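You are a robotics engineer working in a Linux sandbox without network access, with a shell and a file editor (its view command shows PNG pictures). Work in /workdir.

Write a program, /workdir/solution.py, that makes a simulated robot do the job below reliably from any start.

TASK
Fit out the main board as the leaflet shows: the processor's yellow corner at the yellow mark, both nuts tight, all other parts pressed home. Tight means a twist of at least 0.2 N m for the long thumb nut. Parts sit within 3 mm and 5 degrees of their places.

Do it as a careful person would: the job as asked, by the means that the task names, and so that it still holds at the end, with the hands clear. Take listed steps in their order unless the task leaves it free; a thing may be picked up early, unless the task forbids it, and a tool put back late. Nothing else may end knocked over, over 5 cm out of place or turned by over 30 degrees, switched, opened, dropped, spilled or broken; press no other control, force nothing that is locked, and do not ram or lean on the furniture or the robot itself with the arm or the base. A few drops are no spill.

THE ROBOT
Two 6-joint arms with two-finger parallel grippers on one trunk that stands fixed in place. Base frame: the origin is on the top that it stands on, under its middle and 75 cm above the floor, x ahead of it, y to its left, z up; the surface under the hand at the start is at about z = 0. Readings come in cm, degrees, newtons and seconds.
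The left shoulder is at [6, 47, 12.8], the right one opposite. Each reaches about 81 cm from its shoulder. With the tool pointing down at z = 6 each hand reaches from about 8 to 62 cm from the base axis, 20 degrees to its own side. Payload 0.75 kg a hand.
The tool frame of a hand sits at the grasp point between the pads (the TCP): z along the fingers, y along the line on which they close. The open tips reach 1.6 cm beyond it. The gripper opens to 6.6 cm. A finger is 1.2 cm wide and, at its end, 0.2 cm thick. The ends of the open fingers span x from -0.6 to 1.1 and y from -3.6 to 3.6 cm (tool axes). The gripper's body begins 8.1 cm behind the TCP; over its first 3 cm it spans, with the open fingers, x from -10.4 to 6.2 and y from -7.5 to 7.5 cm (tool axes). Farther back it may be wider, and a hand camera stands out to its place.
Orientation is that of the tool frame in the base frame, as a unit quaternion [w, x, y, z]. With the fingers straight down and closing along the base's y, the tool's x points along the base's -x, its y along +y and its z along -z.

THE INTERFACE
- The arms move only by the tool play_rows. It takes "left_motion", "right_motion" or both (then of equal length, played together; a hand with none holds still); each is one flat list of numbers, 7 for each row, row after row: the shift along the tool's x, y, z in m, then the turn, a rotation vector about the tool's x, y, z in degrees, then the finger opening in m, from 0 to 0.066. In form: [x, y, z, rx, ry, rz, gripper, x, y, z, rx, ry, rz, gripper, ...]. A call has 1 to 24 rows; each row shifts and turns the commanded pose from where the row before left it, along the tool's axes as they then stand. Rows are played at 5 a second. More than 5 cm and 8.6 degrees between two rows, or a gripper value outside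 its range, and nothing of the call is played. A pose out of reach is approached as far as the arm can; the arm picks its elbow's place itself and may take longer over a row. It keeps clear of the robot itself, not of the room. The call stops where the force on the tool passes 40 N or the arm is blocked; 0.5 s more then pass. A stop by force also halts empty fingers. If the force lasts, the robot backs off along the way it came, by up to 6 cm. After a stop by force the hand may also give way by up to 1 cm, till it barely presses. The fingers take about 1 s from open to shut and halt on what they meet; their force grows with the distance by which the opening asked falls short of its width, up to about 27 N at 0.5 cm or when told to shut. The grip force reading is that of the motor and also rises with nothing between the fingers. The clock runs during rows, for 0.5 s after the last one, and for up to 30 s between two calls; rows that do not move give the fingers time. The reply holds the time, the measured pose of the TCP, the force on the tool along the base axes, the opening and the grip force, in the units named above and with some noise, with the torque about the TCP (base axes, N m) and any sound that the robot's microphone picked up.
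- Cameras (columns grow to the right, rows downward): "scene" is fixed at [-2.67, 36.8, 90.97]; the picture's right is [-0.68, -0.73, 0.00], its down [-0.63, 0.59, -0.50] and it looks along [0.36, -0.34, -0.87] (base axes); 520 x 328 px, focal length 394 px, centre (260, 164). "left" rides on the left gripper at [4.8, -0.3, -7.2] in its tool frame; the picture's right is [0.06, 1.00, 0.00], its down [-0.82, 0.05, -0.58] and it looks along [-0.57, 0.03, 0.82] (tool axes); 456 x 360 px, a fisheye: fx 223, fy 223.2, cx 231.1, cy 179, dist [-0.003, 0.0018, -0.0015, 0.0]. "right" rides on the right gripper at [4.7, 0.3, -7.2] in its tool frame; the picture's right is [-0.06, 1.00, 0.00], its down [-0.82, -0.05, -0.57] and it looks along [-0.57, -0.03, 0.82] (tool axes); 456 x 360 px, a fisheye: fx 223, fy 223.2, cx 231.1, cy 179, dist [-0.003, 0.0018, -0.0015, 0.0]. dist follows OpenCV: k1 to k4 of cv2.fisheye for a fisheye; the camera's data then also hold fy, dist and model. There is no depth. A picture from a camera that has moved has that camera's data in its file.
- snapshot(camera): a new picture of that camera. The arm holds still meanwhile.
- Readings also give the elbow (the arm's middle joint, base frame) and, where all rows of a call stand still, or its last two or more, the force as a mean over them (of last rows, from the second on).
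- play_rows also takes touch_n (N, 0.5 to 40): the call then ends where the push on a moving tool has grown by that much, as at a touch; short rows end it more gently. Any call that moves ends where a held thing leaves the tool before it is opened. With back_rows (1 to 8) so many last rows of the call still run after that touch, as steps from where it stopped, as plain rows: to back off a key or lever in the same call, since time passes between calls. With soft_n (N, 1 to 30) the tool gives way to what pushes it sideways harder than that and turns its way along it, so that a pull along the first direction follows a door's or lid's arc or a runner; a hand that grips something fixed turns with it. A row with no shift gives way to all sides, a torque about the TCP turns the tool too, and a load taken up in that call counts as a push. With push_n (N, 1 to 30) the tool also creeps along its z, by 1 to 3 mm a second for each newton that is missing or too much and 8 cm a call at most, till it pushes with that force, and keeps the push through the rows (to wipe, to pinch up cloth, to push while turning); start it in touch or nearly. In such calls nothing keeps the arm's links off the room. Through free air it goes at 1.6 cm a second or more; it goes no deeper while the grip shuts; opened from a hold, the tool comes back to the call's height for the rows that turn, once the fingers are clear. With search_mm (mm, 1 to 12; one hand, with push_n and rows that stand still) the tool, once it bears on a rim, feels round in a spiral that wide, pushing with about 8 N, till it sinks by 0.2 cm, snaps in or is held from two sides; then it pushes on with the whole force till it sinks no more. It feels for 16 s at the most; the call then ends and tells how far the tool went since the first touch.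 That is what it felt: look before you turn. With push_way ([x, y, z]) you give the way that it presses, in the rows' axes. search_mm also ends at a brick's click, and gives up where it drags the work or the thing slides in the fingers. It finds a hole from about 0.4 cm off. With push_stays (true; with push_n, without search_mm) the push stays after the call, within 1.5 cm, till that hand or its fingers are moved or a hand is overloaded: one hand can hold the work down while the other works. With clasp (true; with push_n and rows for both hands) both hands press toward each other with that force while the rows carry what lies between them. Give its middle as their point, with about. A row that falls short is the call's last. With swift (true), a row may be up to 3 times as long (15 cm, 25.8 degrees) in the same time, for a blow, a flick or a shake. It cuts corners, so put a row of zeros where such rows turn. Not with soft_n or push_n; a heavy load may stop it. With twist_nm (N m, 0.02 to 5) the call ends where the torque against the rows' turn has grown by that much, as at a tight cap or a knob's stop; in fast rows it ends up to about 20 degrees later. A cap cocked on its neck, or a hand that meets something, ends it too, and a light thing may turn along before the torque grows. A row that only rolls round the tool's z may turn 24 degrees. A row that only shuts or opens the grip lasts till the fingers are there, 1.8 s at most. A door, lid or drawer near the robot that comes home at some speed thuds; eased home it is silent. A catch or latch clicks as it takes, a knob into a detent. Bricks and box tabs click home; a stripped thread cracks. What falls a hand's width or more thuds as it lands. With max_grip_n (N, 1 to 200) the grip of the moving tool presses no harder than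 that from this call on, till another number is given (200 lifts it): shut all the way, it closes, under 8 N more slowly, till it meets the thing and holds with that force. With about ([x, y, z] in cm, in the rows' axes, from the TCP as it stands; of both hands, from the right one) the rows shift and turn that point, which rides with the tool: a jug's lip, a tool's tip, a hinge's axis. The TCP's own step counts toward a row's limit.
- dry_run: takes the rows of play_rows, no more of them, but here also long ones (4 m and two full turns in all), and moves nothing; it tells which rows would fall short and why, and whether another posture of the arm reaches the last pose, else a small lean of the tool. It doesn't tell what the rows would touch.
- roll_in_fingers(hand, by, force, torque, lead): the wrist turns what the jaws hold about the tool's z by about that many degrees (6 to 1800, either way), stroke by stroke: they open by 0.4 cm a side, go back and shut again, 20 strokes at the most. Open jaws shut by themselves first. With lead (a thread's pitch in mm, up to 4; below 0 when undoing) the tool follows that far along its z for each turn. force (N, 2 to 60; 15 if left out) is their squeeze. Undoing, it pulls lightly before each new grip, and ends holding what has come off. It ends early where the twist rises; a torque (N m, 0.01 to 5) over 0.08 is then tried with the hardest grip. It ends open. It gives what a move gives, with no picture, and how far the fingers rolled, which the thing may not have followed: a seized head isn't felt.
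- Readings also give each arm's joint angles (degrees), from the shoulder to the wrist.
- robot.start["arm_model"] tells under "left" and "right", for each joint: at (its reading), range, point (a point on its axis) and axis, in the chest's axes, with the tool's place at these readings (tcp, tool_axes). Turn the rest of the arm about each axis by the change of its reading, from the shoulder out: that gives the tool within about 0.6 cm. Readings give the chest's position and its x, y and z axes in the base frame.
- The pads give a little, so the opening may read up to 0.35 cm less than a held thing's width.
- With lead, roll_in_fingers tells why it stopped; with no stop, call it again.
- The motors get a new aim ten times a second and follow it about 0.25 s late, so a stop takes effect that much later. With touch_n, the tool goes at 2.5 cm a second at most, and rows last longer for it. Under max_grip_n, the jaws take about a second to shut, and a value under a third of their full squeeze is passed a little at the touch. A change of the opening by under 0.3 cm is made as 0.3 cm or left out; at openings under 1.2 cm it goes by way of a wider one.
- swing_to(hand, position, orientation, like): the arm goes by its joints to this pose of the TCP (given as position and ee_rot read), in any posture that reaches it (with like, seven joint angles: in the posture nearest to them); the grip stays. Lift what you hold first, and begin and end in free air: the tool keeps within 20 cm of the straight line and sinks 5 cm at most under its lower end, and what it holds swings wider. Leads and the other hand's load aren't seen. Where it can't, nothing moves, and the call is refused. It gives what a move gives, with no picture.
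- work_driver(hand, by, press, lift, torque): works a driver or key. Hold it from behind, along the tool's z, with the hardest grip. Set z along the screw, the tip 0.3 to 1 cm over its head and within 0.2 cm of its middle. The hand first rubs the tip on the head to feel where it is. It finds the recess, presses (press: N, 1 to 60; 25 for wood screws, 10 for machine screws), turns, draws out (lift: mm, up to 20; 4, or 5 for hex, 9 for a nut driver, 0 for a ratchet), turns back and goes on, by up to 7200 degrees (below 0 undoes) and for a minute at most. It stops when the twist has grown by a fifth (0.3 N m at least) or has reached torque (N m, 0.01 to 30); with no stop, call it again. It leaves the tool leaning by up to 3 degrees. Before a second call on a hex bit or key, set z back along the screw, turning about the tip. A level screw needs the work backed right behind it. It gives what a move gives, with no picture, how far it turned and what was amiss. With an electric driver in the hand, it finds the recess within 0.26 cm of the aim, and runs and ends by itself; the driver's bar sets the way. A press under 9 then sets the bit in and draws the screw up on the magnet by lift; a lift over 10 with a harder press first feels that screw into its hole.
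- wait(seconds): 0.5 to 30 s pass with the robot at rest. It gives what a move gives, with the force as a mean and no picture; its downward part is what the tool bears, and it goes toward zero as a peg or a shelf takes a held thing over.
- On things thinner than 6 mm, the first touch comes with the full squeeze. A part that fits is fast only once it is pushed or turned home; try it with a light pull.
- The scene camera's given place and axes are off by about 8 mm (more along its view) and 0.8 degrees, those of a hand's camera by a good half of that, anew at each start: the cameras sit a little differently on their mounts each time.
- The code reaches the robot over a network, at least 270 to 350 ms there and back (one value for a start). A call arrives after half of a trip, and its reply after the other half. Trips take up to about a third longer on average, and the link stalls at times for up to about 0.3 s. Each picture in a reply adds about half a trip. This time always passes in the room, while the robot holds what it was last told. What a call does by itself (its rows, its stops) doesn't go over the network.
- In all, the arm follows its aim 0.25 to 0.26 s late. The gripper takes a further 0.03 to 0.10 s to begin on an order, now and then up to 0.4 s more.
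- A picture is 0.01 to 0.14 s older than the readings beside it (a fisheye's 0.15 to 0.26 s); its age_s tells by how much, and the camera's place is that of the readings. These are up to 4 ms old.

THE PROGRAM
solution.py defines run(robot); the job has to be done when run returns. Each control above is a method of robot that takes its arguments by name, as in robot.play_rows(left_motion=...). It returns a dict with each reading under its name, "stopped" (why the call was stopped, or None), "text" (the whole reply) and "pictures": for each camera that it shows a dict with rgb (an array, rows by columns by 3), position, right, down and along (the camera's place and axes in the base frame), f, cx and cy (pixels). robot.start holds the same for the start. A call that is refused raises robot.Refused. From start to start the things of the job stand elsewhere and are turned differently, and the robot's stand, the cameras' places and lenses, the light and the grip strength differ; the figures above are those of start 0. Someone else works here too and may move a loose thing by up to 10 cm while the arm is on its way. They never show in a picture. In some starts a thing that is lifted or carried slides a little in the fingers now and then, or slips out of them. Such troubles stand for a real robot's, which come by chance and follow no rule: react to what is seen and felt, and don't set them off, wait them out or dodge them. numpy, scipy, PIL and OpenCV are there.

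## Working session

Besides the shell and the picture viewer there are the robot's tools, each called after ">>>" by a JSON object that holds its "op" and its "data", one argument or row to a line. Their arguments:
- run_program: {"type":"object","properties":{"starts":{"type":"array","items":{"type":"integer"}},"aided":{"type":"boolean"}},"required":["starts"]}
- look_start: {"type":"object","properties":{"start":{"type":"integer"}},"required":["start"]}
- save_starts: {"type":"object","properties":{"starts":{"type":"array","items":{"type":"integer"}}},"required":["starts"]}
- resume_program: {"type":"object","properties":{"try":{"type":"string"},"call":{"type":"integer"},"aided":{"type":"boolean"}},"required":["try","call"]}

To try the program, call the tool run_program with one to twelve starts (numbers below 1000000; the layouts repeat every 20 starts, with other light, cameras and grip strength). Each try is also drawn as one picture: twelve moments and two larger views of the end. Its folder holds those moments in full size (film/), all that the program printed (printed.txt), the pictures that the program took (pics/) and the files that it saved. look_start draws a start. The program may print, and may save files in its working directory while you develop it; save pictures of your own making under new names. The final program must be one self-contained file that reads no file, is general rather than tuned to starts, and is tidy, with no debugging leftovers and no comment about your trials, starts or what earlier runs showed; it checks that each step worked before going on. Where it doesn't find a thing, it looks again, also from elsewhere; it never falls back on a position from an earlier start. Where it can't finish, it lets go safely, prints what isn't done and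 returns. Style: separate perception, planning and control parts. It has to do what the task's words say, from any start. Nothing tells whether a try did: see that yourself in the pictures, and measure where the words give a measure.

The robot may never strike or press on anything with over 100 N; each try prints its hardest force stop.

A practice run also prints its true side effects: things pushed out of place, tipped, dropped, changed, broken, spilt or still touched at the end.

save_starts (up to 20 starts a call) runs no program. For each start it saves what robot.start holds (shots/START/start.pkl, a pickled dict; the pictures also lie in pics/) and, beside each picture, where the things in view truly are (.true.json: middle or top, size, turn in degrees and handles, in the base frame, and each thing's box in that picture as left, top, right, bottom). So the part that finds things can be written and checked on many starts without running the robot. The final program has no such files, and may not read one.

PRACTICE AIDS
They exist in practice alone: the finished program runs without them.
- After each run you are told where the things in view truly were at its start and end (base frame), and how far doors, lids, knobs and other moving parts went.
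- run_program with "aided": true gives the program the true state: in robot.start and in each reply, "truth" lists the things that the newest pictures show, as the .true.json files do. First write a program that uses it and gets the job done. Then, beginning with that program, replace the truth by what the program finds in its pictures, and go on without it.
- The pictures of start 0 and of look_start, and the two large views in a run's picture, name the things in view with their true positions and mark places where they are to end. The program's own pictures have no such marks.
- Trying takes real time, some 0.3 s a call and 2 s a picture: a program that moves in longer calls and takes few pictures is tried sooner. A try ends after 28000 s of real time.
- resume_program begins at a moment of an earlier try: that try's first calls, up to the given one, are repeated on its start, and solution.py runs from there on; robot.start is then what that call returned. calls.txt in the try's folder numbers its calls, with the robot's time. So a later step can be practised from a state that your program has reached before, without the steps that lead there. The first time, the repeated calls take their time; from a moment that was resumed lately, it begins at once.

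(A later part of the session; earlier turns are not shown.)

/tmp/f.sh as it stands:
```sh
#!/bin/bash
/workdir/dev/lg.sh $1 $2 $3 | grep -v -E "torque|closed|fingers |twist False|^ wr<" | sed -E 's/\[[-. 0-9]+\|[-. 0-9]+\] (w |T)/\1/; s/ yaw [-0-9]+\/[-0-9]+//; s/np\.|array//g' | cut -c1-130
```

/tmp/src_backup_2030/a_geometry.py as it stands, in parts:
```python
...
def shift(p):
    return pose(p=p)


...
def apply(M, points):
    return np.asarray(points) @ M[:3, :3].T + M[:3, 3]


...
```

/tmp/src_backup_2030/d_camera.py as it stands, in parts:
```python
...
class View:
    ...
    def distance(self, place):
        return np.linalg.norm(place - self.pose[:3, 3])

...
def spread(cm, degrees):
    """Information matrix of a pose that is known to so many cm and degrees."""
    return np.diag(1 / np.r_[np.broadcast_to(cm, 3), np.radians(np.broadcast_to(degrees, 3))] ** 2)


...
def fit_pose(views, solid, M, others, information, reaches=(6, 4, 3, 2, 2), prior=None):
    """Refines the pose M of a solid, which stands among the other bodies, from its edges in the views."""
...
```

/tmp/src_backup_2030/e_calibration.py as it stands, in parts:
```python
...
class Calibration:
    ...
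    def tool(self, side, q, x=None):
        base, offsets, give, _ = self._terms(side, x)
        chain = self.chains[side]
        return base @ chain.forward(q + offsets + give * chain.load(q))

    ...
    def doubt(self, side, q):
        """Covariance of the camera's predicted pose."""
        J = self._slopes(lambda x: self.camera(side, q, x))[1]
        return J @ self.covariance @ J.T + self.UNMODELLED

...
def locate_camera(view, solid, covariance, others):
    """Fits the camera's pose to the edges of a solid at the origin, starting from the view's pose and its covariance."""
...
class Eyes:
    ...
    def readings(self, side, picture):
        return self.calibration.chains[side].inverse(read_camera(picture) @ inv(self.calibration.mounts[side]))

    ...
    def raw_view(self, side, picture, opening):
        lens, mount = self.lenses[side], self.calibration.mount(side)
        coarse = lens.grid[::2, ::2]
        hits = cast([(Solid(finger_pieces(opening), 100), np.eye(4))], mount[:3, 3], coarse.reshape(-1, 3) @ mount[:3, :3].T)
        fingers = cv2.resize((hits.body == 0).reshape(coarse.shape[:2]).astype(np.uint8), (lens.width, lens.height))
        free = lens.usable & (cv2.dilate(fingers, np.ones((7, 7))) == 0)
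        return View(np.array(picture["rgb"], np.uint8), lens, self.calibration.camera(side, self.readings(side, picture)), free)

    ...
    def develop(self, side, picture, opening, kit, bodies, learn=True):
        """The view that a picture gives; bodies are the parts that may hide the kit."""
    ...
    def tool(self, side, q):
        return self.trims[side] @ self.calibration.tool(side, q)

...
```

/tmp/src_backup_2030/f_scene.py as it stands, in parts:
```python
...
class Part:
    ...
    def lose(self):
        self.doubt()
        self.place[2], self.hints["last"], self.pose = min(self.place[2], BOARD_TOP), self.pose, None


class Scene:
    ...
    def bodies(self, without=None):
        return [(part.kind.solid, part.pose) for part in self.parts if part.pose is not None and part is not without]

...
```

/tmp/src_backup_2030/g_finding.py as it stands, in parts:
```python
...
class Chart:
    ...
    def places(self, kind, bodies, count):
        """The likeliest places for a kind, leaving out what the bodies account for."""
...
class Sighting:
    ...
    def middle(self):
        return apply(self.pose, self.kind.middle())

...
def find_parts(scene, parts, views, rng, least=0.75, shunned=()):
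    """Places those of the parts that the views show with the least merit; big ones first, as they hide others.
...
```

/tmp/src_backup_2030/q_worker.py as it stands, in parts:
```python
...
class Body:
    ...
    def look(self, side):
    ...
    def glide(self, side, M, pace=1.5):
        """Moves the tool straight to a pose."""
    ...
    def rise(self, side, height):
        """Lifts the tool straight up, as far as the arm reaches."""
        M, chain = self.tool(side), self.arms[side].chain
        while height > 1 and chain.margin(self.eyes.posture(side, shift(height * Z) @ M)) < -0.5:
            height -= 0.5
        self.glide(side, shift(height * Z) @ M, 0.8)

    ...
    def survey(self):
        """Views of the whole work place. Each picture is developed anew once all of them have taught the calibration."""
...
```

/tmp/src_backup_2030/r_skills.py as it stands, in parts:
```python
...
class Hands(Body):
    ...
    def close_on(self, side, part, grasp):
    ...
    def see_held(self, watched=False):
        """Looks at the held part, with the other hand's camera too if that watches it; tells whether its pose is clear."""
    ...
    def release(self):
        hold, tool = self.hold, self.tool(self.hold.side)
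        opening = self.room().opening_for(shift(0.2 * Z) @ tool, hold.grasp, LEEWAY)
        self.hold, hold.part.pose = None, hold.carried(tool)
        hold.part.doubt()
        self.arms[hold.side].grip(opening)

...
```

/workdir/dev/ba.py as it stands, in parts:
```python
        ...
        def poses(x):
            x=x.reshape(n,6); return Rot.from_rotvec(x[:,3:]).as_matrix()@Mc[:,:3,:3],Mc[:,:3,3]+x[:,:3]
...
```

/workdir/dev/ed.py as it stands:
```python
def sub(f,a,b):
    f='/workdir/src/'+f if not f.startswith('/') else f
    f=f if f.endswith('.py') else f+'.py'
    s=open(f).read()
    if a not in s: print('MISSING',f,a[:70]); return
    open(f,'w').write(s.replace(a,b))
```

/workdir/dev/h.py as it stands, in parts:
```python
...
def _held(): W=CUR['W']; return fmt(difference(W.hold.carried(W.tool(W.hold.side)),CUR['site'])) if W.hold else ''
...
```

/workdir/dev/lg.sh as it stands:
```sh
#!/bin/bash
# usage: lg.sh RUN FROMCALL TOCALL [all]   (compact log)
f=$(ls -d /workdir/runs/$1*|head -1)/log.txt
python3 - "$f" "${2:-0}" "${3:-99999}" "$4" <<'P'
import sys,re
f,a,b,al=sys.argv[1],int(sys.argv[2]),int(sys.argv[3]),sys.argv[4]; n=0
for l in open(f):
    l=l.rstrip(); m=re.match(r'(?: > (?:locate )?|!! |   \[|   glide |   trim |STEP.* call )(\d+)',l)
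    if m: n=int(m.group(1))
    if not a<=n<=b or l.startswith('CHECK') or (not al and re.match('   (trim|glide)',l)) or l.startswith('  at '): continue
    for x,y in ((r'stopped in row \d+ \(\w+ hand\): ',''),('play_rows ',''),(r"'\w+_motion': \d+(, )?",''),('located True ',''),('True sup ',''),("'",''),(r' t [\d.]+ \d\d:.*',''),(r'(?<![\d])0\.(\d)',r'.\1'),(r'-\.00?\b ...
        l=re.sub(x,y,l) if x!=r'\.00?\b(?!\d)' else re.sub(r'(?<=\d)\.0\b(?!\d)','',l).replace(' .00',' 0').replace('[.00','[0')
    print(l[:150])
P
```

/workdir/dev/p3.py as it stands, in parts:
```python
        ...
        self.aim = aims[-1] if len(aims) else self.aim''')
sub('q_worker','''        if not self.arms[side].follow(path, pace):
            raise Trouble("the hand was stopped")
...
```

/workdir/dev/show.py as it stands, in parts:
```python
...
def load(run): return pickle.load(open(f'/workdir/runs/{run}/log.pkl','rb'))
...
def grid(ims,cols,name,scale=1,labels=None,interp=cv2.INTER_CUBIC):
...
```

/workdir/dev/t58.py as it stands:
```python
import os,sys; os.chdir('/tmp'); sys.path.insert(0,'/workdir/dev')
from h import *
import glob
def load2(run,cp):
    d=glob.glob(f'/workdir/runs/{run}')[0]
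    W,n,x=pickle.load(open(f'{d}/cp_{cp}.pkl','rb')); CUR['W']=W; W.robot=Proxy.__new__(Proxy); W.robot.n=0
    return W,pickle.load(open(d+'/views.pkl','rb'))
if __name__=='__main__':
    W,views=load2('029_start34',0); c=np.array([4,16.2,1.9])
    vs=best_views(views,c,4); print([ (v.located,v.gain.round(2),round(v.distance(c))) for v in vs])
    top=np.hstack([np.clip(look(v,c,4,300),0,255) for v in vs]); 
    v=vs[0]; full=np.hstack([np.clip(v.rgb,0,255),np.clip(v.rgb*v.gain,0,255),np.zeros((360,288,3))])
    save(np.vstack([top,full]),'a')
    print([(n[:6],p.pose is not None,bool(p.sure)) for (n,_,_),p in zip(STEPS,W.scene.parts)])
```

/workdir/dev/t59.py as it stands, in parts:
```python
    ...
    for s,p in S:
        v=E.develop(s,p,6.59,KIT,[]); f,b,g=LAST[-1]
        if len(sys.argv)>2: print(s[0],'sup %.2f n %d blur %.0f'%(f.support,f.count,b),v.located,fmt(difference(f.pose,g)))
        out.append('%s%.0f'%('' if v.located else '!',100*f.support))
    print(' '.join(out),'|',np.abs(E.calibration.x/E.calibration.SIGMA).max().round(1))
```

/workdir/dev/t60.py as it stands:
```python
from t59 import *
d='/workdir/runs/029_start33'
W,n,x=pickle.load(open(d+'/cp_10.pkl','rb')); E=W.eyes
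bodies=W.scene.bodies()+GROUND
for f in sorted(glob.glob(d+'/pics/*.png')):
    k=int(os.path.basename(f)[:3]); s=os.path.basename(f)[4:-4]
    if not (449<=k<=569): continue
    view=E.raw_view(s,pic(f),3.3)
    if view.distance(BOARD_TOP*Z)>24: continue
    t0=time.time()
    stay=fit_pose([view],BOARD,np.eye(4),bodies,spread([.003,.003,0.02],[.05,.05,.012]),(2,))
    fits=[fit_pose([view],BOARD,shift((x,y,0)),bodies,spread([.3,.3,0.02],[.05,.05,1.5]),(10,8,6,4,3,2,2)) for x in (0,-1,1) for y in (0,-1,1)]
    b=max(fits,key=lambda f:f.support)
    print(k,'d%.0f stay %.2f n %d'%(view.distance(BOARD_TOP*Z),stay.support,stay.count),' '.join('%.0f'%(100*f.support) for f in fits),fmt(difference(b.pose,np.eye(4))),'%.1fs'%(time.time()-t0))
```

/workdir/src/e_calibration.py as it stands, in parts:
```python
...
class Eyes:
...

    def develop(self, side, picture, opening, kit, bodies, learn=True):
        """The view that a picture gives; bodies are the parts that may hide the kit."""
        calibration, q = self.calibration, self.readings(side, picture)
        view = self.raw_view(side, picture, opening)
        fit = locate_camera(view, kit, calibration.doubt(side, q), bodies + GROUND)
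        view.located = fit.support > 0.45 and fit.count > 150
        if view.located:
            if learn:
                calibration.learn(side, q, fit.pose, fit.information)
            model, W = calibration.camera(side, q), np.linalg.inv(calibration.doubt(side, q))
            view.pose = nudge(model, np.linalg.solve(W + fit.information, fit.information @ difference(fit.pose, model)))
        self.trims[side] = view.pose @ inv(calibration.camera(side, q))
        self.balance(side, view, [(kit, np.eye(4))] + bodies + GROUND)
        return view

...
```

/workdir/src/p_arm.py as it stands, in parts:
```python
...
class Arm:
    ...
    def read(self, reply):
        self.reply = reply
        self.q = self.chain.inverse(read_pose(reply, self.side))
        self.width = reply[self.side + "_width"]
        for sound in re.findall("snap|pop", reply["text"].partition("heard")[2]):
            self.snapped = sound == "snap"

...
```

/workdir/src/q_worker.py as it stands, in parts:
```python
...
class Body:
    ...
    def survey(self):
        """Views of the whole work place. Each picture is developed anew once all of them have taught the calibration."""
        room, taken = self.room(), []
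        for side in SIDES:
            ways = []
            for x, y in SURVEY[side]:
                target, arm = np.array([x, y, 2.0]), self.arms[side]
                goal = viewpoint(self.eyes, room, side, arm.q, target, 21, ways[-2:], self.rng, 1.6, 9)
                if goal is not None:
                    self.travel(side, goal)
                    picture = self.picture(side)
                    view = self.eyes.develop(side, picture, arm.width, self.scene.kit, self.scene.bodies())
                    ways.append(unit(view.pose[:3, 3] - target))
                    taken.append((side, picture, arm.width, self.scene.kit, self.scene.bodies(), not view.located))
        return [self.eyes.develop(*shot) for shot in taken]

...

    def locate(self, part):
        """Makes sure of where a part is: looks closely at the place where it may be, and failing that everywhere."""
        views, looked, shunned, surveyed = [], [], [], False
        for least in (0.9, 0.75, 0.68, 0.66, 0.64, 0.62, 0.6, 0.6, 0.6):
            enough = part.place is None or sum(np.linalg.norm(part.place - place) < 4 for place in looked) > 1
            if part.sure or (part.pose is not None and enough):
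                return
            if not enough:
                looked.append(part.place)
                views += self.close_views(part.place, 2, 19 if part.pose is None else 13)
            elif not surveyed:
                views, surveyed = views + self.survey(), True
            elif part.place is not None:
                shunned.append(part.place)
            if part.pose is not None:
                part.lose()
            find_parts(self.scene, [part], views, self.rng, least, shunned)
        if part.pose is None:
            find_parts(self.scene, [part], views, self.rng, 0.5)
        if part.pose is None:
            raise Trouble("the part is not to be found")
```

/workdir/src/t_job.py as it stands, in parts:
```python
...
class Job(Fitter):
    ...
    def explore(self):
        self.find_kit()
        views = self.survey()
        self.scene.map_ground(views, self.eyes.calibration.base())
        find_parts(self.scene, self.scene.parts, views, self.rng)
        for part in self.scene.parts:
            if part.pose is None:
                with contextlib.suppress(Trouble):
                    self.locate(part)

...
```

```bash
cd /workdir/dev; echo "PP=$PYTHONPATH"; python3 t60.py 2>&1 | tail -30; sed -n 246,357p ../src/g_finding.py; grep -n "class Part" -A32 ../src/f_scene.py
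```

```text
449 d18 stay 0.33 n 346 46 22 31 25 11 24 31 18 25 [0.03 -0.05 0.00 | 0.0 0.0 0.3] 0.1s
452 d16 stay 0.74 n 913 73 57 56 27 13 17 29 20 21 [0.02 0.02 -0.01 | -0.0 -0.0 -0.0] 0.3s
457 d14 stay 0.74 n 888 73 56 56 26 23 23 28 12 13 [0.01 0.01 -0.01 | -0.0 -0.0 -0.1] 0.3s
535 d18 stay 0.13 n 1273 32 32 21 18 21 19 67 67 50 [0.85 -0.62 -0.00 | 0.1 -0.1 -1.8] 0.4s
537 d19 stay 0.12 n 1345 29 29 22 17 20 17 60 59 44 [0.84 -0.66 -0.02 | 0.0 -0.0 -1.8] 0.4s
539 d17 stay 0.11 n 1435 21 30 17 25 25 18 60 59 38 [0.95 -0.62 -0.02 | 0.0 -0.0 -1.7] 0.4s
542 d17 stay 0.15 n 403 32 37 12 15 12 9 32 44 14 [0.89 -0.64 0.01 | 0.0 -0.0 -1.6] 0.2s
545 d20 stay 0.09 n 814 12 16 12 6 8 11 13 22 14 [0.90 -0.72 0.03 | 0.0 0.0 -2.3] 0.3s
547 d20 stay 0.13 n 583 57 58 13 37 19 14 57 55 20 [0.87 -0.58 0.01 | 0.0 -0.0 -1.6] 0.3s
551 d20 stay 0.16 n 1420 33 37 19 24 23 14 60 59 35 [0.88 -0.59 0.01 | 0.0 -0.0 -1.8] 0.4s
553 d19 stay 0.15 n 1207 66 66 32 26 26 18 67 65 44 [0.91 -0.59 -0.02 | 0.0 -0.0 -1.8] 0.5s
555 d23 stay 0.12 n 747 60 60 28 32 34 12 59 59 30 [0.91 -0.62 0.04 | 0.0 -0.0 -1.6] 0.3s
569 d23 stay 0.15 n 639 53 53 23 26 31 14 74 75 35 [0.87 -0.65 -0.01 | -0.0 0.0 -1.9] 0.2s
def likeness(kind, M, views, bodies):
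    """How much better the views are explained with a part in a pose than without it, up to 1."""
    middle = apply(M, kind.middle())
    shares, areas = np.transpose([Canvas(view, middle, looks_of(kind).radius + 0.8, bodies).explained(kind.solid, M) for view in views])
    weights = areas / np.square([view.distance(middle) for view in views])
    return shares @ weights / (weights.sum() + 1e-9)


@dataclass
class Sighting:
    """A pose that a part may have, and how well its edges and its looks bear it out, each up to 1.

    lead: by how much it beats the poses that it could be mistaken for."""
    kind: Kind
    pose: np.ndarray
    edges: float = 0.0
    likeness: float = 0.0
    resting: bool = False
    lead: float = 0.0

    def middle(self):
        return apply(self.pose, self.kind.middle())

    def merit(self):
        return self.edges + self.likeness + 0.05 * self.resting

    def clear(self):
        return self.merit() > 1.1 and self.lead > 0.1


def settled(kind, M, heights):
    """The nearest pose in which the part rests on the level ground under it, and the information that resting gives."""
    up, ups = M[2, :3], all_rests(kind)[:, 2]
    free = [Z]
    if kind.rolls():
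        ups[:, :2] = np.linalg.norm(ups[:, :2], axis=1, keepdims=True) * unit(up[:2])
        free += [unit(M[:3, 2] * [1, 1, 0])] if abs(up[2]) < 0.9 else []
    R, middle = between(M[:3, :3] @ ups[(ups @ up).argmax()], Z) @ M[:3, :3], apply(M, kind.middle())
    outline = looks_of(kind).outline @ R.T + middle
    middle[2] += np.median(heights[cell_of(outline)]) - outline[:, 2].min()
    information = spread([0.3, 0.3, 0.03], 0.7)
    information[3:, 3:] *= np.eye(3) - 0.995 * np.transpose(free) @ free
    return pose(R, middle - R @ kind.middle()), information


def rivals(kind, M):
    """The other poses in which the bulk of the part would take up the same room."""
    bulk = max(kind.solid.pieces, key=lambda piece: np.ptp(piece.corners, axis=0).prod())
    size = np.ptp(bulk.corners, axis=0)
    R = SQUARE_TURNS[(np.abs(np.abs(SQUARE_TURNS) @ size - size) < 0.25).all(1)]
    return [M @ pose(R[k], bulk.centre - R[k] @ bulk.centre) for k in distinct(kind, R, np.argsort(-np.trace(R, 0, 1, 2)), 8, 25)[1:]]


class Judge:
    """Weighs poses of a part against a set of views."""

    def __init__(self, kind, views, bodies, heights):
        self.kind, self.views, self.bodies, self.heights = kind, views, bodies, heights

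    def refine(self, M, information, reaches):
        """Fits a pose to the edges; one that floats or sinks into its ground is worth less."""
        fit = fit_pose(self.views, self.kind.solid, M, self.bodies, spread(0.3, 8) if information is None else information, reaches)
        outline = apply(fit.pose, looks_of(self.kind).outline + self.kind.middle())
        gaps = outline[:, 2] - self.heights[cell_of(outline)]
        worth = 0.5 if np.quantile(gaps, 0.1) < -0.3 else 0.8 if gaps.min() > 0.6 else 1
        return Sighting(self.kind, fit.pose, worth * fit.match, resting=information is not None)

    def ranked(self, poses, reaches, least=0.0):
        """What the poses lead to, left free or made to rest, the best first."""
        found = [self.refine(*start, reaches) for M in poses for start in ((M, None), settled(self.kind, M, self.heights))]
        found = sorted(found, key=lambda sighting: -sighting.edges)
        found = [sighting for sighting in found[:5] if sighting.edges >= max(found[0].edges - 0.2, least)]
        for sighting in found:
            sighting.likeness = likeness(self.kind, sighting.pose, self.views[:3], self.bodies)
        return sorted(found, key=lambda sighting: -sighting.merit())

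    def best(self, poses, trust=0.0):
        """The best sighting that some rough poses lead to, or None. A rival has to be better by more than trust."""
        found = self.ranked(poses, (5, 4, 3, 2, 2)) if self.views else []
        if not found or found[0].merit() < 0.5:
            return found[0] if found else None
        found += self.ranked([sighting.pose for sighting in found[:2]], (4, 3, 2, 2))
        best = max(found, key=Sighting.merit)
        found += self.ranked(rivals(self.kind, best.pose), (5, 4, 3, 2, 2), best.edges - 0.35)
        best = max(found, key=lambda sighting: sighting.merit() + trust * (sighting is best))
        best.lead = best.merit() + trust - max([s.merit() for s in found if self.kind.askew(s.pose, best.pose) > 50] + [0])
        return best


def sight(kind, place, views, bodies, heights, rng):
    """The best sighting of a kind of part near a place, or None."""
    views = best_views(views, place, 5)
    packed = [shift(p) @ pose(turn(Z, a)) for p in kind.packed if np.linalg.norm(p + kind.middle() - place) < 0.1
              for a in range(0, 360 // min(kind.turns, 4), 90 if kind is PROCESSOR else 180)]
    return Judge(kind, views, bodies, heights).best(packed or (views and rough_poses(kind, Patches(kind, place, views, bodies), heights, rng)))


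def overlaps(sighting, bodies):
    inner = 0.8 * (sighting.kind.solid.points - sighting.kind.middle()) + sighting.kind.middle()
    return any((solid.clearance(apply(inv(M) @ sighting.pose, inner)) < 0).mean() > 0.15 for solid, M in bodies)


def sightings(scene, part, chart, views, rng):
    """Sightings of a part: at its hints, at the places made for it, and where the chart shows its colour."""
    kind, known = part.kind, scene.bodies()
    bodies, heights = scene.surroundings(), scene.supports()
    for M in part.hints.values():
        yield Judge(kind, best_views(views, apply(M, kind.middle()), 5), bodies, heights).best([M])
    for place in itertools.chain([p + kind.middle() for p in kind.packed], chart.places(kind, known, 5)):
        yield sight(kind, place, views, bodies, heights, rng)


46:class Part:
47-    """What is known of a part.
48-
49-    pose: None while it is missing. place: where to look for it. views: those taken since it last moved.
50-    hints: poses that it may well have. ghosts: places where it seemed to be, and the fingers met nothing.
51-    sure: its pose is beyond doubt. alarms: how often it was wrongly thought to have left that pose.
52-    fast: it has been snapped or screwed home. misses: how often it has missed its seat. step: the step that it has done."""
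53-    kind: Kind
54-    pose: np.ndarray = None
55-    place: np.ndarray = None
56-    views: list = field(default_factory=list)
57-    hints: dict = field(default_factory=dict)
58-    ghosts: list = field(default_factory=list)
59-    sure: bool = False
60-    alarms: int = 0
61-    fast: bool = False
62-    misses: int = 0
63-    step: str = None
64-
65-    def middle(self):
66-        return apply(self.pose, self.kind.middle())
67-
68-    def doubt(self):
69-        """Notes that the part may have moved."""
70-        self.place, self.views, self.sure = self.middle(), [], False
71-
72-    def lose(self):
73-        self.doubt()
74-        self.place[2], self.hints["last"], self.pose = min(self.place[2], BOARD_TOP), self.pose, None
75-
76-
77-class Scene:
78-    """The parts, and the heights of everything else that a hand could meet."""
```

```bash
cd /workdir/dev; python3 - <<'E'
from ed import sub
sub('e_calibration','''        stay, move = (fit_pose([view], BOARD, np.eye(4), bodies + GROUND, spread([cm, cm, 0.02], [0.05, 0.05, 4 * cm]), reaches)
                      for cm, reaches in ((0.003, (2,)), (0.2, (10, 8, 6, 4, 3, 2, 2))))
''','''
        def fit(x, y, cm, reaches):
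            return fit_pose([view], BOARD, shift((x, y, 0)), bodies + GROUND, spread([cm, cm, 0.02], [0.05, 0.05, 4 * cm]), reaches)

        stay = fit(0, 0, 0.003, (2,))
        starts = [0] if stay.support > 0.45 else np.arange(-1, 2) if stay.support > 0.25 else np.arange(-2, 3)
        move = max((fit(x, y, 0.2, (10, 8, 6, 4, 3, 2, 2)) for x in starts for y in starts), key=lambda found: found.support)
''')
sub('r_skills','''        self.hold, part.fast = self.close_on(side, part, grasp), False
        self.rise(side, HOVER)
        self.see_held()
''','''        self.hold, part.fast = self.close_on(side, part, grasp), False
        self.lift(side)
        self.see_held()

    def lift(self, side):
        """Raises the part just gripped; one that does not come freely is left where it is."""
        start = self.tool(side)
        try:
            self.rise(side, HOVER)
        except Trouble:
            self.glide(side, start)
            self.release()
            raise
''')
E
python3 t59.py 029_start34 v | cut -c1-120
```

```text
029_start34
l sup 0.80 n 2969 blur 44 True [0.59 -0.31 0.39 | 0.4 1.6 0.6]
l sup 0.76 n 2584 blur 3 True [0.07 0.19 -0.15 | 0.2 -0.9 -0.1]
l sup 0.74 n 3139 blur 6 True [0.21 0.08 0.03 | 0.0 -0.1 0.0]
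l sup 0.73 n 1286 blur 2 True [-0.00 0.10 0.02 | 0.1 -0.2 0.2]
l sup 0.59 n 4512 blur 3 True [-0.26 -0.16 -0.08 | 0.2 -0.1 -0.1]
l sup 0.69 n 925 blur 1 True [-0.06 -0.07 0.01 | 0.1 0.0 -0.1]
l sup 0.63 n 1721 blur 2 True [-0.07 -0.08 0.02 | 0.1 -0.0 -0.0]
l sup 0.67 n 3185 blur 2 True [0.03 -0.05 -0.05 | -0.0 0.1 -0.1]
l sup 0.65 n 1115 blur 2 True [-0.00 -0.16 -0.02 | 0.0 -0.0 -0.1]
l sup 0.67 n 2786 blur 1 True [-0.04 -0.04 -0.07 | 0.0 -0.2 0.1]
l sup 0.84 n 1724 blur 1 True [0.03 -0.00 0.06 | -0.2 0.2 -0.1]
r sup 0.62 n 2515 blur 24 True [0.75 0.26 0.94 | 2.5 3.0 -1.3]
r sup 0.72 n 2764 blur 7 True [0.13 0.02 -0.26 | -0.3 -0.2 -0.2]
r sup 0.35 n 2045 blur 5 False [-0.18 0.23 -0.01 | -0.6 0.0 0.2]
r sup 0.42 n 3206 blur 6 False [-0.89 -0.96 -0.49 | 0.0 -0.2 -0.1]
r sup 0.14 n 852 blur 5 False [0.02 -0.08 0.01 | -0.0 0.4 0.1]
r sup 0.29 n 1099 blur 4 False [0.08 -0.03 -0.26 | -0.7 0.1 -0.1]
r sup 0.59 n 2248 blur 3 True [0.08 -0.14 -0.27 | -0.2 0.3 0.1]
r sup 0.33 n 3597 blur 2 False [-0.00 -0.04 -0.04 | -0.1 0.5 0.6]
80 76 74 73 59 69 63 67 65 67 84 62 72 !35 !42 !14 !29 59 !33 | 1.8
```

```bash
cd /workdir/dev; python3 - <<'E'
from ed import sub
sub('e_calibration','''    def develop(self, side, picture, opening, kit, bodies, learn=True):
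        """The view that a picture gives; bodies are the parts that may hide the kit."""
        calibration, q = self.calibration, self.readings(side, picture)
        view = self.raw_view(side, picture, opening)
        fit = locate_camera(view, kit, calibration.doubt(side, q), bodies + GROUND)
''','''    def develop(self, side, picture, opening, kit, bodies, learn=True, wary=False):
        """The view that a picture gives; bodies are the parts that may hide the kit. wary: the calibration may be far off."""
        calibration, q = self.calibration, self.readings(side, picture)
        view = self.raw_view(side, picture, opening)
        fit = locate_camera(view, kit, calibration.doubt(side, q), bodies + GROUND)
        if wary and fit.support < 0.55:
            wide = locate_camera(view, kit, calibration.doubt(side, q) + np.linalg.inv(spread(0.7, 1.5)), bodies + GROUND)
            fit = wide if wide.count > 300 and wide.support > max(fit.support + 0.08, 0.45) else fit
''')
sub('q_worker','''view = self.eyes.develop(side, picture, arm.width, self.scene.kit, self.scene.bodies())''','''view = self.eyes.develop(side, picture, arm.width, self.scene.kit, self.scene.bodies(), wary=True)''')
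sub('q_worker','''        return [self.eyes.develop(*shot) for shot in taken]''','''        return [self.eyes.develop(*shot, wary=True) for shot in taken]''')
s=open('t59.py').read().replace("v=E.develop(s,p,6.59,KIT,[]); f,b,g=LAST[-1]","n=len(LAST); v=E.develop(s,p,6.59,KIT,[],wary=True); f,b,g=LAST[n]; w=LAST[-1][0]").replace("100*f.support))","100*f.support)+('>%.0f'%(100*w.support) if w.support>f.support+.08 else ''))")
open('t59.py','w').write(s)
E
python3 t59.py '029_start*' | cut -c1-150
```

```text
029_start21
77 72 73 70 60 72 68 70 83 70 78 71 68 64 61 50 67 51 61 | 2.1
029_start22
77 74 76 72 60 65 64 71 66 52 71 75 64 60 57 !31 !37 58 56 | 2.6
029_start23
76 72 72 71 53 63 71 62 72 58 76 77 70 65 65 !39 55 69 63 | 1.5
029_start25
80 74 77 63 50 62 65 65 75 63 69 69 69 69 58 56 53 !41 60 | 3.4
029_start26
75 79 72 70 68 52 69 69 59 69 62 66 72 69 59 60 46 !42 62 | 2.9
029_start27
77 75 76 72 62 72 69 74 83 65 76 69 71 59 53 !33 58 !35 54 | 4.2
029_start28
74 72 76 71 55 73 70 70 81 59 73 69 73 43>72 58 64 58 !44 60 | 2.1
029_start29
77 68 74 71 68 70 64 70 69 58 81 66 68 68 48 48 !45 !37 50 | 2.6
029_start31
77 80 76 70 70 56 70 60 54 85 66 74 71 65 62 59 52 49 62 | 2.7
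029_start33
80 75 77 73 60 66 72 67 77 70 79 64 54 52 56 !34 60 !37 53 | 2.4
029_start34
80 76 74 73 59 69 63 67 65 67 84 62 72 35>53 48 !44 50 59 59 | 2.7
029_start35
75 78 75 70 65 52 71 64 68 69 62 65 71 69 58 55 48 !39 62 | 1.7
```

```bash
cd /workdir/dev; python3 - <<'E'
from ed import sub
s=open('/workdir/src/g_finding.py').read()
s+='''

def find_several(scene, parts, views, rng):
    """Places the parts that show plainly before the others, so that none of these can claim their places."""
    for least in (1.1, 0.75):
        missing = [part for part in parts if part.pose is None]
        if missing:
            find_parts(scene, missing, views, rng, least)
'''
open('/workdir/src/g_finding.py','w').write(s)
sub('t_job','find_parts(self.scene, self.scene.parts, views, self.rng)','find_several(self.scene, self.scene.parts, views, self.rng)')
sub('q_worker','''                views, surveyed = views + self.survey(), True
''','''                views, surveyed = views + self.survey(), True
                self.review(views)
                continue
''')
sub('q_worker','''    def locate(self, part):''','''    def review(self, views):
        """Finds anew all loose parts that are missing or in doubt."""
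        parts = [part for part in self.scene.parts if part.step is None and not part.sure]
        for part in parts:
            if part.pose is not None:
                part.lose()
        find_several(self.scene, parts, views, self.rng)

    def locate(self, part):''')
E
cat > t61.py <<'E'
from t58 import *
for run in sys.argv[1:]:
    W,views=load2(run,0)
    for p in W.scene.parts: p.pose=None; p.sure=False; p.hints={}; p.place=None
    t0=time.time(); find_several(W.scene,W.scene.parts,views,W.rng)
    print(run,'%.0fs'%(time.time()-t0),[(n[:6],None if p.pose is None else p.middle()[:2].round().astype(int).tolist(),int(p.sure)) for (n,_,_),p in zip(STEPS,W.scene.parts) if not p.sure])
E
python3 t61.py 029_start34 029_start33 029_start27 029_start22 | cut -c1-400
```

```text
029_start34 77s [('proces', None, 0), ('heat s', [17, -29], 0), ('first ', [6, -20], 0), ('second', [1, -18], 0), ('fan', [0, -33], 0), ('first ', [-10, -24], 0), ('second', [-14, -25], 0)]
029_start33 39s [('heat s', [8, -31], 0)]
029_start27 22s []
029_start22 30s []
```

```bash
cd /workdir/dev; /tmp/f.sh 029_start29 58 260 | grep -v "^ beeper" | head -90
```

```text
STEP 1 beeper call 58
 > 58 pick l w1.4 t15lo c5.4
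 confirm ok T[.08 .09 -.02] tilt 90/90
 > 67 inspect
 held2 True m 1.04 1.09 w 1.27 T[.09 .09 -.02] tilt 106/107
 > 71 stage l w1.4 t17lo c5.2 @.9,19 up[1, -.3, .0]
 confirm ok T[-.01 -.06 -.02] tilt 90/90
 > 81 pick l w1.4 t45lo c2.7
 confirm ok T[-.01 -.05 -.01] tilt 90/90
 > 90 inspect
 held2 True m 1.14 1.18 w 1.27 T[-.06 .17 -.08] tilt 84/86
 > 94 seat l w1.4 t46 c1.4
 wr> [.06 -.08 .78 | -.3 0 .3]
 wr> [-.01 -.06 .72 | -.1 .0 6.4]
 wr> [.13 .10 .71 | -.2 .2 -5.5]
 wr> [-.02 .03 .70 | .2 -.1 12.2]
 wr> [-.02 -.04 .70 | -.2 .1 -11.7]
!! 130 beeper: did not go into its socket
 > 132 inspect
 held2 True m 1.15 1.24 w 1.27 T[0 .19 -.03] tilt 80/82
 > 136 seat l w1.4 t44 c2.3
 wr> [.02 -.11 .75 | -.3 .1 .4]
 wr> [.03 -.09 .74 | -.1 -.1 6.3]
 wr> [.04 -.12 .73 | -.2 .2 -5.5]
 wr> [.06 .06 .67 | 0 -.2 11.9]
 wr> [.03 .01 .70 | -.3 .7 -11.2]
!! 171 beeper: did not go into its socket
 > 173 inspect
 held2 True m 1.10 1.17 w 1.27 T[0 .16 .02] tilt 59/59
 > 177 stage l w1.4 t41 c2.9 @.0,18.5 up[.0, .0, 1]
 confirm ok T[.08 -.01 -.05] tilt 0/0
 > 186 pick l w1.4 t0 c.7
 confirm ok T[.07 -.02 -.07] tilt 0/0
 > 194 inspect
 held2 True m .88 .89 w 1.27 T[0 .04 -.01] tilt 66/66
 > 198 seat l w1.4 t1 c.1
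 wr> [-.01 -.01 .59 | 0 0 .1]
 bore 11 to [0 -.03 .59 | -.2 .1 0]
 bore 17 to [-.02 -.02 .55 | -.1 0 -.1]
 bore 23 to [-.04 -.01 .31 | -.2 .1 -.3]
 wr> [-.02 0 .30 | .3 -.1 5.2]
 bore 11 to [-.04 -.01 .20 | .1 .1 5.8]
 bore 17 to [-.04 -.03 .31 | 0 .1 5.8]
 bore 23 to [-.04 -.04 .26 | -.2 .1 5.7]
 wr> [-.03 .01 .22 | .1 .1 -6.2]
 bore 11 to [-.02 -.03 .15 | .1 -.1 -6.1]
 bore 17 to [-.02 -.02 .18 | 0 -.2 -6.1]
 bore 23 to [-.03 -.03 .10 | -.2 .0 -6.1]
!! 226 beeper: did not go into its socket
 > 228 inspect
 held2 True m .52 1.19 w 1.27 T[-.04 .02 .01] tilt 30/29
 > 232 seat l w1.4 t3 c1.6
 wr> [.13 .01 .98 | -.3 -.2 .6]
 wr> [-.01 -.11 .78 | -.4 0 6.4]
 wr> [-.06 -.08 .86 | -.3 -.1 -5.7]
```

```bash
cd /workdir/dev; grep -n "def beeper" -A8 ../src/b_models.py; grep -n -i "beeper" ../src/b_models.py ../src/l_plan.py ../src/k_grasps.py| cut -c1-200; grep -n "def socket\|def board\|def kit_with" -A14 ../src/b_models.py | cut -c1-200 | head -60
cat > /tmp/bp.py <<'E'
import glob,re,sys
for d in sorted(glob.glob('/workdir/runs/02[4-9]_start*')+glob.glob('/workdir/runs/03*_start*')):
    try: L=open(d+'/log.txt').read().split('\n')
    except: continue
    on=False; out=[]
    for l in L:
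        if l.startswith('STEP'): on='beeper' in l
        if not on: continue
        if m:=re.match(r' > (\d+) seat (\w) w\S+ t(\d+)',l): out.append('\n    %s t%s'%(m[1],m[3]))
        if (m:=re.search(r'beeper w.*T err\[(.*)\] yaw (\S+) tilt (\S+)',l)) and out and out[-1].startswith('\n'): out.append('[%s] yaw %s tilt %s:'%(m[1],m[2],m[3]))
        if m:=re.match(r'   wriggled to \[\S+ \S+ (\S+) \| \S+ \S+ (\S+)\] (\w+)',l): out.append('w%.0f@%.0f'%(100*float(m[1]),float(m[2]))+('S' if m[3]=='True' else ''))
        if m:=re.match(r'   bore (\d+) to \[\S+ \S+ (\S+) .* (\w+)$',l): out.append('b%.0f'%(100*float(m[2]))+('S' if m[3]=='True' else ''))
    if out: print(d.split('/')[-1],' '.join(out).replace('0.','.'))
E
python3 /tmp/bp.py | cut -c1-170
```

```text
160:def beeper():
161-    pieces = [disc(0, 0, 1.38, 0.68, 2.08, BLACK, 24), box(0, 0, 0.8, 0.8, 0, 0.68, BLACK), disc(0, 0, 0.24, 2.0, 2.085, SLATE, 10)]
162-    return Kind(Solid(pieces, 0.1), BLACK, [((0, 0, 1.45), turn(Z, a) @ X, 1.38) for a in range(0, 90, 15)], 4, 0.7)
163-
164-
165-def cooler():
166-    pieces = [box(0, 0, 2.4, 2.4, 0.7, 1.0, BRONZE), box(0, 0, 1.4, 1.4, 0, 0.7, BLACK), box(0, 0, 2.3, 2.3, 1.0, 2.02, BORE)]
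167-    pieces += [box(x, y, 0.26, 0.26, 1.0, 2.08, BRONZE) for x, y in itertools.product(np.linspace(-1.07, 1.07, 6), repeat=2)]
168-    return Kind(Solid(pieces), BRONZE, [((0, 0, 1.4), X, 2.4), ((0, 0, 1.04), Z, 2.08)], 4, 0.7)
../src/b_models.py:160:def beeper():
../src/b_models.py:194:PROCESSOR, BEEPER, SINK, NUT, MEMORY, YELLOW_PLUG = processor(), beeper(), heat_sink(), nut(), memory(), plug(YELLOW)
../src/b_models.py:199:    ("beeper", BEEPER, (-5.98, 4.74, 3.06)),
../src/k_grasps.py:98:    A slip shows best from the side, and the turn of the beeper's foot from obliquely below."""
../src/k_grasps.py:111:    score = 0.8 * np.abs(ways[..., 1]) + 0.6 * ways[..., 2] - 2 * (kind is BEEPER) * np.abs(ways @ hold.grasp.poses[0][2, :3] + 0.6)
15:def board_pieces():
16-    z = BOARD_TOP
17-    pieces = [box(0, 0, 19.0, 24.4, z - 0.16, z, LAMINATE), box(0, 0, 20.4, 25.8, MAT_TOP, 2.0, (160, 163, 160))]
18-    for y in (10.48, 7.27, 4.06):
19-        pieces += frame(6.65, y, 2.2, 1.2, 0.25, z, z + 0.76, SLATE)
20-    for y in (-0.77, -4.48, -8.19):
21-        pieces += frame(8.14, y, 1.03, 1.8, 0.25, z, z + 0.76, STEEL)
22-    pieces += frame(0.44, 4.04, 2.0, 2.0, 0.24, z, z + 0.76, SLATE) + frame(-5.98, 4.74, 1.4, 1.4, 0.24, z, z + 0.76, SLATE)
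23-    for y in (10.47, 7.46):
24-        pieces += frame(-3.48, y, 5.7, 0.82, 0.3, z, z + 0.7, IVORY)
25-    for x in (-4.68, -7.48):
26-        pieces += frame(x, -4.49, 0.8, 13.6, 0.26, z, z + 0.7, SLATE)
27-    pieces += [box(2.25, -4.49, 4.82, 4.82, z, z + 0.38, (75, 75, 78)), box(2.25, -4.49, 3.22, 3.22, z, z + 0.39, GOLD)]
28-    for a, b in itertools.product((-1, 1), repeat=2):
29-        pieces += [box(2.25 + 2.24 * a, -4.49 + 1.8 * b, 0.36, 1.23, z + 0.38, z + 0.68, STEEL),
--
56:def kit_with(mat):
57-    """The whole kit, with its mat at a pose."""
58-    return Solid(BOARD.pieces + [Piece(*np.split(apply(mat, piece.corners), 2), piece.colour) for piece in mat_pieces()], 0.3)
59-
60-
61-BOARD = Solid(board_pieces(), 0.3)
62-KIT = kit_with(np.eye(4))
63-STANDS = Solid([disc(0, 0, 10.4, 0, 5, BLACK), disc(0, 0, 9, 0, 11, BLACK), disc(0, 0, 6, 0, 60, BLACK)]
64-               + [disc(6, y, 20, 0, 16, BLACK) for y in (-47, 47)], 100)
65-GROUND = [(Solid([box(0, 0, 200, 300, -1, 0, TABLE)], 1000), np.eye(4))]
66-
67-# The hand, in the tool's frame. A finger's sections are z, then x from and to, then y from and to, counted from the opening.
68-TIP = np.array([0.35, 0, 1.58])
69-CAMERA_PLACE = np.array([4.8, 0, -7.2])
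70-WIDEST = 6.6
024_start1 
    74 t60 w40@0 b39 b31 b-31S
024_start10 
    68 t45 w39@-0 b31 b0S
024_start12 
    103 t44 w39@0 b37 b2S
024_start2 
    86 t44 w45@0 b40 b4S
024_start3 
    87 t45 w49@-0 b36 b-19S
024_start7 
    71 t46 w66@0 w60@6 b64 b35 b-36 w-13@-6 b-13 b-16 b-52 w-29@12 b-51 b-40 b-46 w-25@-12 b-27 b-37 b-47 
    123 t44 w-11@-0 b-38 b-16 b-48 w-28@6 b-46 b-41 b-38 w-28@-6 b-37 b-35 b-62 w-18@12 b-41 b-42 b-39 w-25@-12 b-47 b-48 b-61 
    195 t45 w30@0 b27 b26 b27 w48@6 b-1S
026_start0 
    87 t60 w72@-0 w53@6 b54 b53 b-28S
026_start7 
    136 t59 w42@0 b10S
027_start0 
    75 t57 w41@0 b33 b-1S
027_start10 
    88 t39 w41@0 b35 b33 b33 
    107 t35 w52@-0 b44 b43 b47 w50@6 b31 b18 b19 w16@-6 b11 b2 b-18 
    169 t44 
    177 t46 
    184 t43 w50@-0 b46 b47 b43 w41@6 b42 b44 b43 
    221 t57 w69@-1 w67@6 w65@-6 w70@10 w82@-3 
    300 t41 w54@-0 b55 b53 b48 w43@6 b28 b27 b-4S
027_start116 
    93 t43 w31@-0 b2S
027_start12 
    74 t45 w63@-0 w68@6 
    97 t53 w77@0 w58@6 b58 b52 b-4S
027_start4 
    75 t45 w65@0 w41@6 b38 b4S
028_start0 
    56 t60 [.01 .04 -.06] yaw 90/90 tilt 2/0: w40@0 b1S
028_start10 
    56 t42 [-.19 .10 .05] yaw 85/90 tilt 3/0: w53@-0 b56 b54 b53 w42@6 b25 b23 b-9S
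028_start105 
    116 t59 [.09 .12 .20] yaw 91/90 tilt 0/0: w22@0 b-1 
    152 t42 [.01 .07 -.02] yaw 93/-90 tilt 3/0: w51@1 b34 b-3S
028_start115 
    65 t49 [-.07 .14 .04] yaw -81/180 tilt 1/0: w48@0 b49 b40 b3 
    82 t48 [-.02 .10 .09] yaw -84/180 tilt 2/0: w67@0 w69@6 w47@-6 b21S
028_start116 
    129 t47 [-.19 -.02 .02] yaw 85/180 tilt 1/0: w43@-0 b42 b33 b-9S
028_start12 
    265 t2 [.03 .00 .10] yaw -4/90 tilt 1/0: w52@-0 b18S
029_start21 
    72 t42 [-.04 .01 -.08] yaw 87/-180 tilt 3/0: w39@-0 b39 b36 b-5S
029_start22 
    95 t45 [-.00 .01 .10] yaw 84/90 tilt 1/0: w63@0 w53@6 b10S
029_start23 
    101 t43 [.09 .02 .02] yaw 91/-180 tilt 1/0: w45@-0 b35 b3S
029_start25 
    74 t60 [-.03 .17 .01] yaw 92/90 tilt 0/0: w44@0 b38 b6S
029_start26 
    73 t42 [-.08 .08 -.06] yaw 86/90 tilt 3/0: w38@0 b-0S
029_start27 
    71 t48 [-.02 .09 .21] yaw 80/180 tilt 5/0: w75@0 w62@6 w64@-6 w43@12 b43 b-4S
029_start28 
    73 t45 [-.02 .09 -.05] yaw 83/90 tilt 0/0: w48@0 b47 b38 b-29S
029_start29 
    94 t46 [.05 .26 .06] yaw 83/-180 tilt 2/0: w78@0 w72@6 w71@-6 w70@12 w70@-12 
    136 t44 [.25 .15 -.02] yaw 65/180 tilt 2/0: w75@0 w74@6 w73@-6 w67@12 w70@-11 
    198 t1 [-.02 .10 .00] yaw 160/-90 tilt 1/0: w59@0 b59 b55 b31 w30@5 b20 b31 b26 w22@-6 b15 b18 b10 
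    232 t3 [-.07 -.12 .24] yaw 163/-90 tilt 1/0: w98@1 w78@6 w86@-6 w67@12 w82@-12 
    352 t0 [.02 -.02 .04] yaw 35/-90 tilt 0/0: w75@0 w74@6 w73@-6 w72@12 w77@-12 
    396 t1 [.08 -.01 .09] yaw 17/-90 tilt 1/0: w71@-0 w73@5 w68@-6 w74@12 w66@-12 
    434 t2 [.05 .09 .06] yaw 180/0 tilt 2/0: w52@0 b16S
029_start31 
    93 t44 [.04 .07 -.16] yaw -2/90 tilt 1/0: w32@0 b25 b-9S
029_start33 
    74 t39 [.08 -.12 -.16] yaw -81/0 tilt 4/0: w50@-0 b49 b48 b39 w43@6 b44 b45 b39 w37@-6 b23 b-15S
029_start34 
    125 t44 [.10 -.00 -.05] yaw 21/90 tilt 1/0: w60@1 w60@6 b60 b60 b59 w56@-6 b56 b56 b64 w54@12 b54 b54 b53 w44@-12 b63 b32 b-10 
    203 t44 [-.23 .27 -.06] yaw 86/90 tilt 2/0: w55@0 b53 b44 b-3S
029_start35 
    86 t59 [-.16 .03 .16] yaw -29/180 tilt 5/0: w63@-0 w69@2 w53@-9 b50 b48 b18 
    148 t47 [.09 .19 .02] yaw -177/89 tilt 4/1: w66@-0 w60@6 
    174 t46 [-.02 .07 .05] yaw -179/89 tilt 2/0: w63@0 w3@7 
    198 t6 [-.13 .06 .18] yaw 174/87 tilt 2/2: w70@-2 w-0@5S
```

```bash
cd /workdir/dev; ls ../runs/029_start29/data | awk -F_ '$1<460' | tr '\n' ' '; cat > t62.py <<'E'
from t58 import *
ims=[];labs=[]
for run,calls in (('029_start29',(94,136,198,232,352,396,434)),('029_start34',(125,)),('029_start35',(86,)),('029_start27',(71,))):
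    W,_=load2(run,1)
    for f in sorted(glob.glob(f'/workdir/runs/{run}/data/*_held.pkl')):
        n=int(os.path.basename(f)[:4])
        if n not in calls: continue
        D=pickle.load(open(f,'rb')); V=D['view']
        if len(V)<2: continue
        M=D['tool']@inv(D['grasp'].poses[0]); c=apply(M,0.6*Z)
        im=np.clip(look(V[1],c,1.6,240)*1.0,0,255); im=(255*(im/255)**0.6).astype(np.uint8)
        ims.append(im); labs.append('%s %d d%.0f'%(run[-2:],n,V[1].distance(c)))
from show import grid
grid(ims,5,'a',labels=labs)
E
python3 t62.py | tail; sed -n 92,118p ../src/k_grasps.py
```

```text
0044_confirm.pkl 0050_held.pkl 0052_held.pkl 0058_confirm.pkl 0061_confirm.pkl 0071_held.pkl 0081_confirm.pkl 0084_confirm.pkl 0094_held.pkl 0136_held.pkl 0177_held.pkl 0186_confirm.pkl 0188_confirm.pkl 0198_held.pkl 0232_held.pkl 0282_held.pkl 0292_confirm.pkl 0294_confirm.pkl 0296_confirm.pkl 0298_confirm.pkl 0300_confirm.pkl 0302_confirm.pkl 0304_confirm.pkl 0306_confirm.pkl 0308_confirm.pkl 0310_confirm.pkl 0312_confirm.pkl 0314_confirm.pkl 0316_confirm.pkl 0318_confirm.pkl 0320_confirm.pkl 0322_confirm.pkl 0324_confirm.pkl 0326_confirm.pkl 0328_confirm.pkl 0330_confirm.pkl 0332_confirm.pkl 0334_confirm.pkl 0336_confirm.pkl 0338_confirm.pkl 0340_confirm.pkl 0342_confirm.pkl 0352_held.pkl 0396_held.pkl 0434_held.pkl 0449_confirm.pkl 0456_held.pkl 0458_held.pkl     return (np.sqrt(np.maximum(squares, 0)) - 1.1 * (radii[:, None] + radii)).min((1, 2))


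def showing(eyes, room, hold, starts, rng):
    """Postures, by side, in which one hand shows what it holds to the other hand's camera, or None.

    A slip shows best from the side, and the turn of the beeper's foot from obliquely below."""
    count, kind, side, base = 1200, hold.part.kind, hold.side, eyes.calibration.base()
    place, mount, tools, postures = apply(base, (28, 0, 20)), eyes.calibration.mount(other(side)), {}, {}
    points = {side: apply(hold.carried(np.eye(4)), kind.middle()), other(side): apply(mount, unit([0, -0.25, 1]) * (12 + looks_of(kind).radius))}
    for hand, lean in zip(SIDES, (-1, 1)):
        M = np.tile(np.eye(4), (count, 1, 1))
        leans = Rotation.from_rotvec(rng.normal((lean, -0.2, 0), 0.25, (count, 3))).as_matrix()
        M[:, :3, :3] = base[:3, :3] @ leans @ about(2, rng.uniform(-np.pi, np.pi, count)) @ DOWN
        M[:, :3, 3] = place - M[:, :3, :3] @ points[hand]
        q = eyes.posture(hand, M)
        usable = (eyes.calibration.chains[hand].margin(q) > 8) & (room.hand_gap(M, WIDEST, 2) > 1)
        tools[hand], postures[hand] = M[usable], q[usable]
    ways = np.einsum("ikl,jk->ijl", tools[side][:, :3, :3], unit((tools[other(side)] @ mount)[:, :3, 3] - place))
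    score = 0.8 * np.abs(ways[..., 1]) + 0.6 * ways[..., 2] - 2 * (kind is BEEPER) * np.abs(ways @ hold.grasp.poses[0][2, :3] + 0.6)
    efforts = {hand: 0.04 * np.abs(postures[hand] - starts[hand]).max(1) for hand in SIDES}
    order = np.argsort(efforts[side][:, None] + efforts[other(side)] - score, axis=None)
    for i, j in np.transpose(np.unravel_index(order[:6000:20], score.shape)):
        path = eyes.tool(other(side), between_postures([starts[other(side)], postures[other(side)][j]], 0.1))
        if hands_gap(Grasps(tools[side][[i]], hold.grasp.widths, None), Grasps(path, np.full(len(path), WIDEST), None)).min() > 1.2:
            return {side: postures[side][i], other(side): postures[other(side)][j]}
    return None
```

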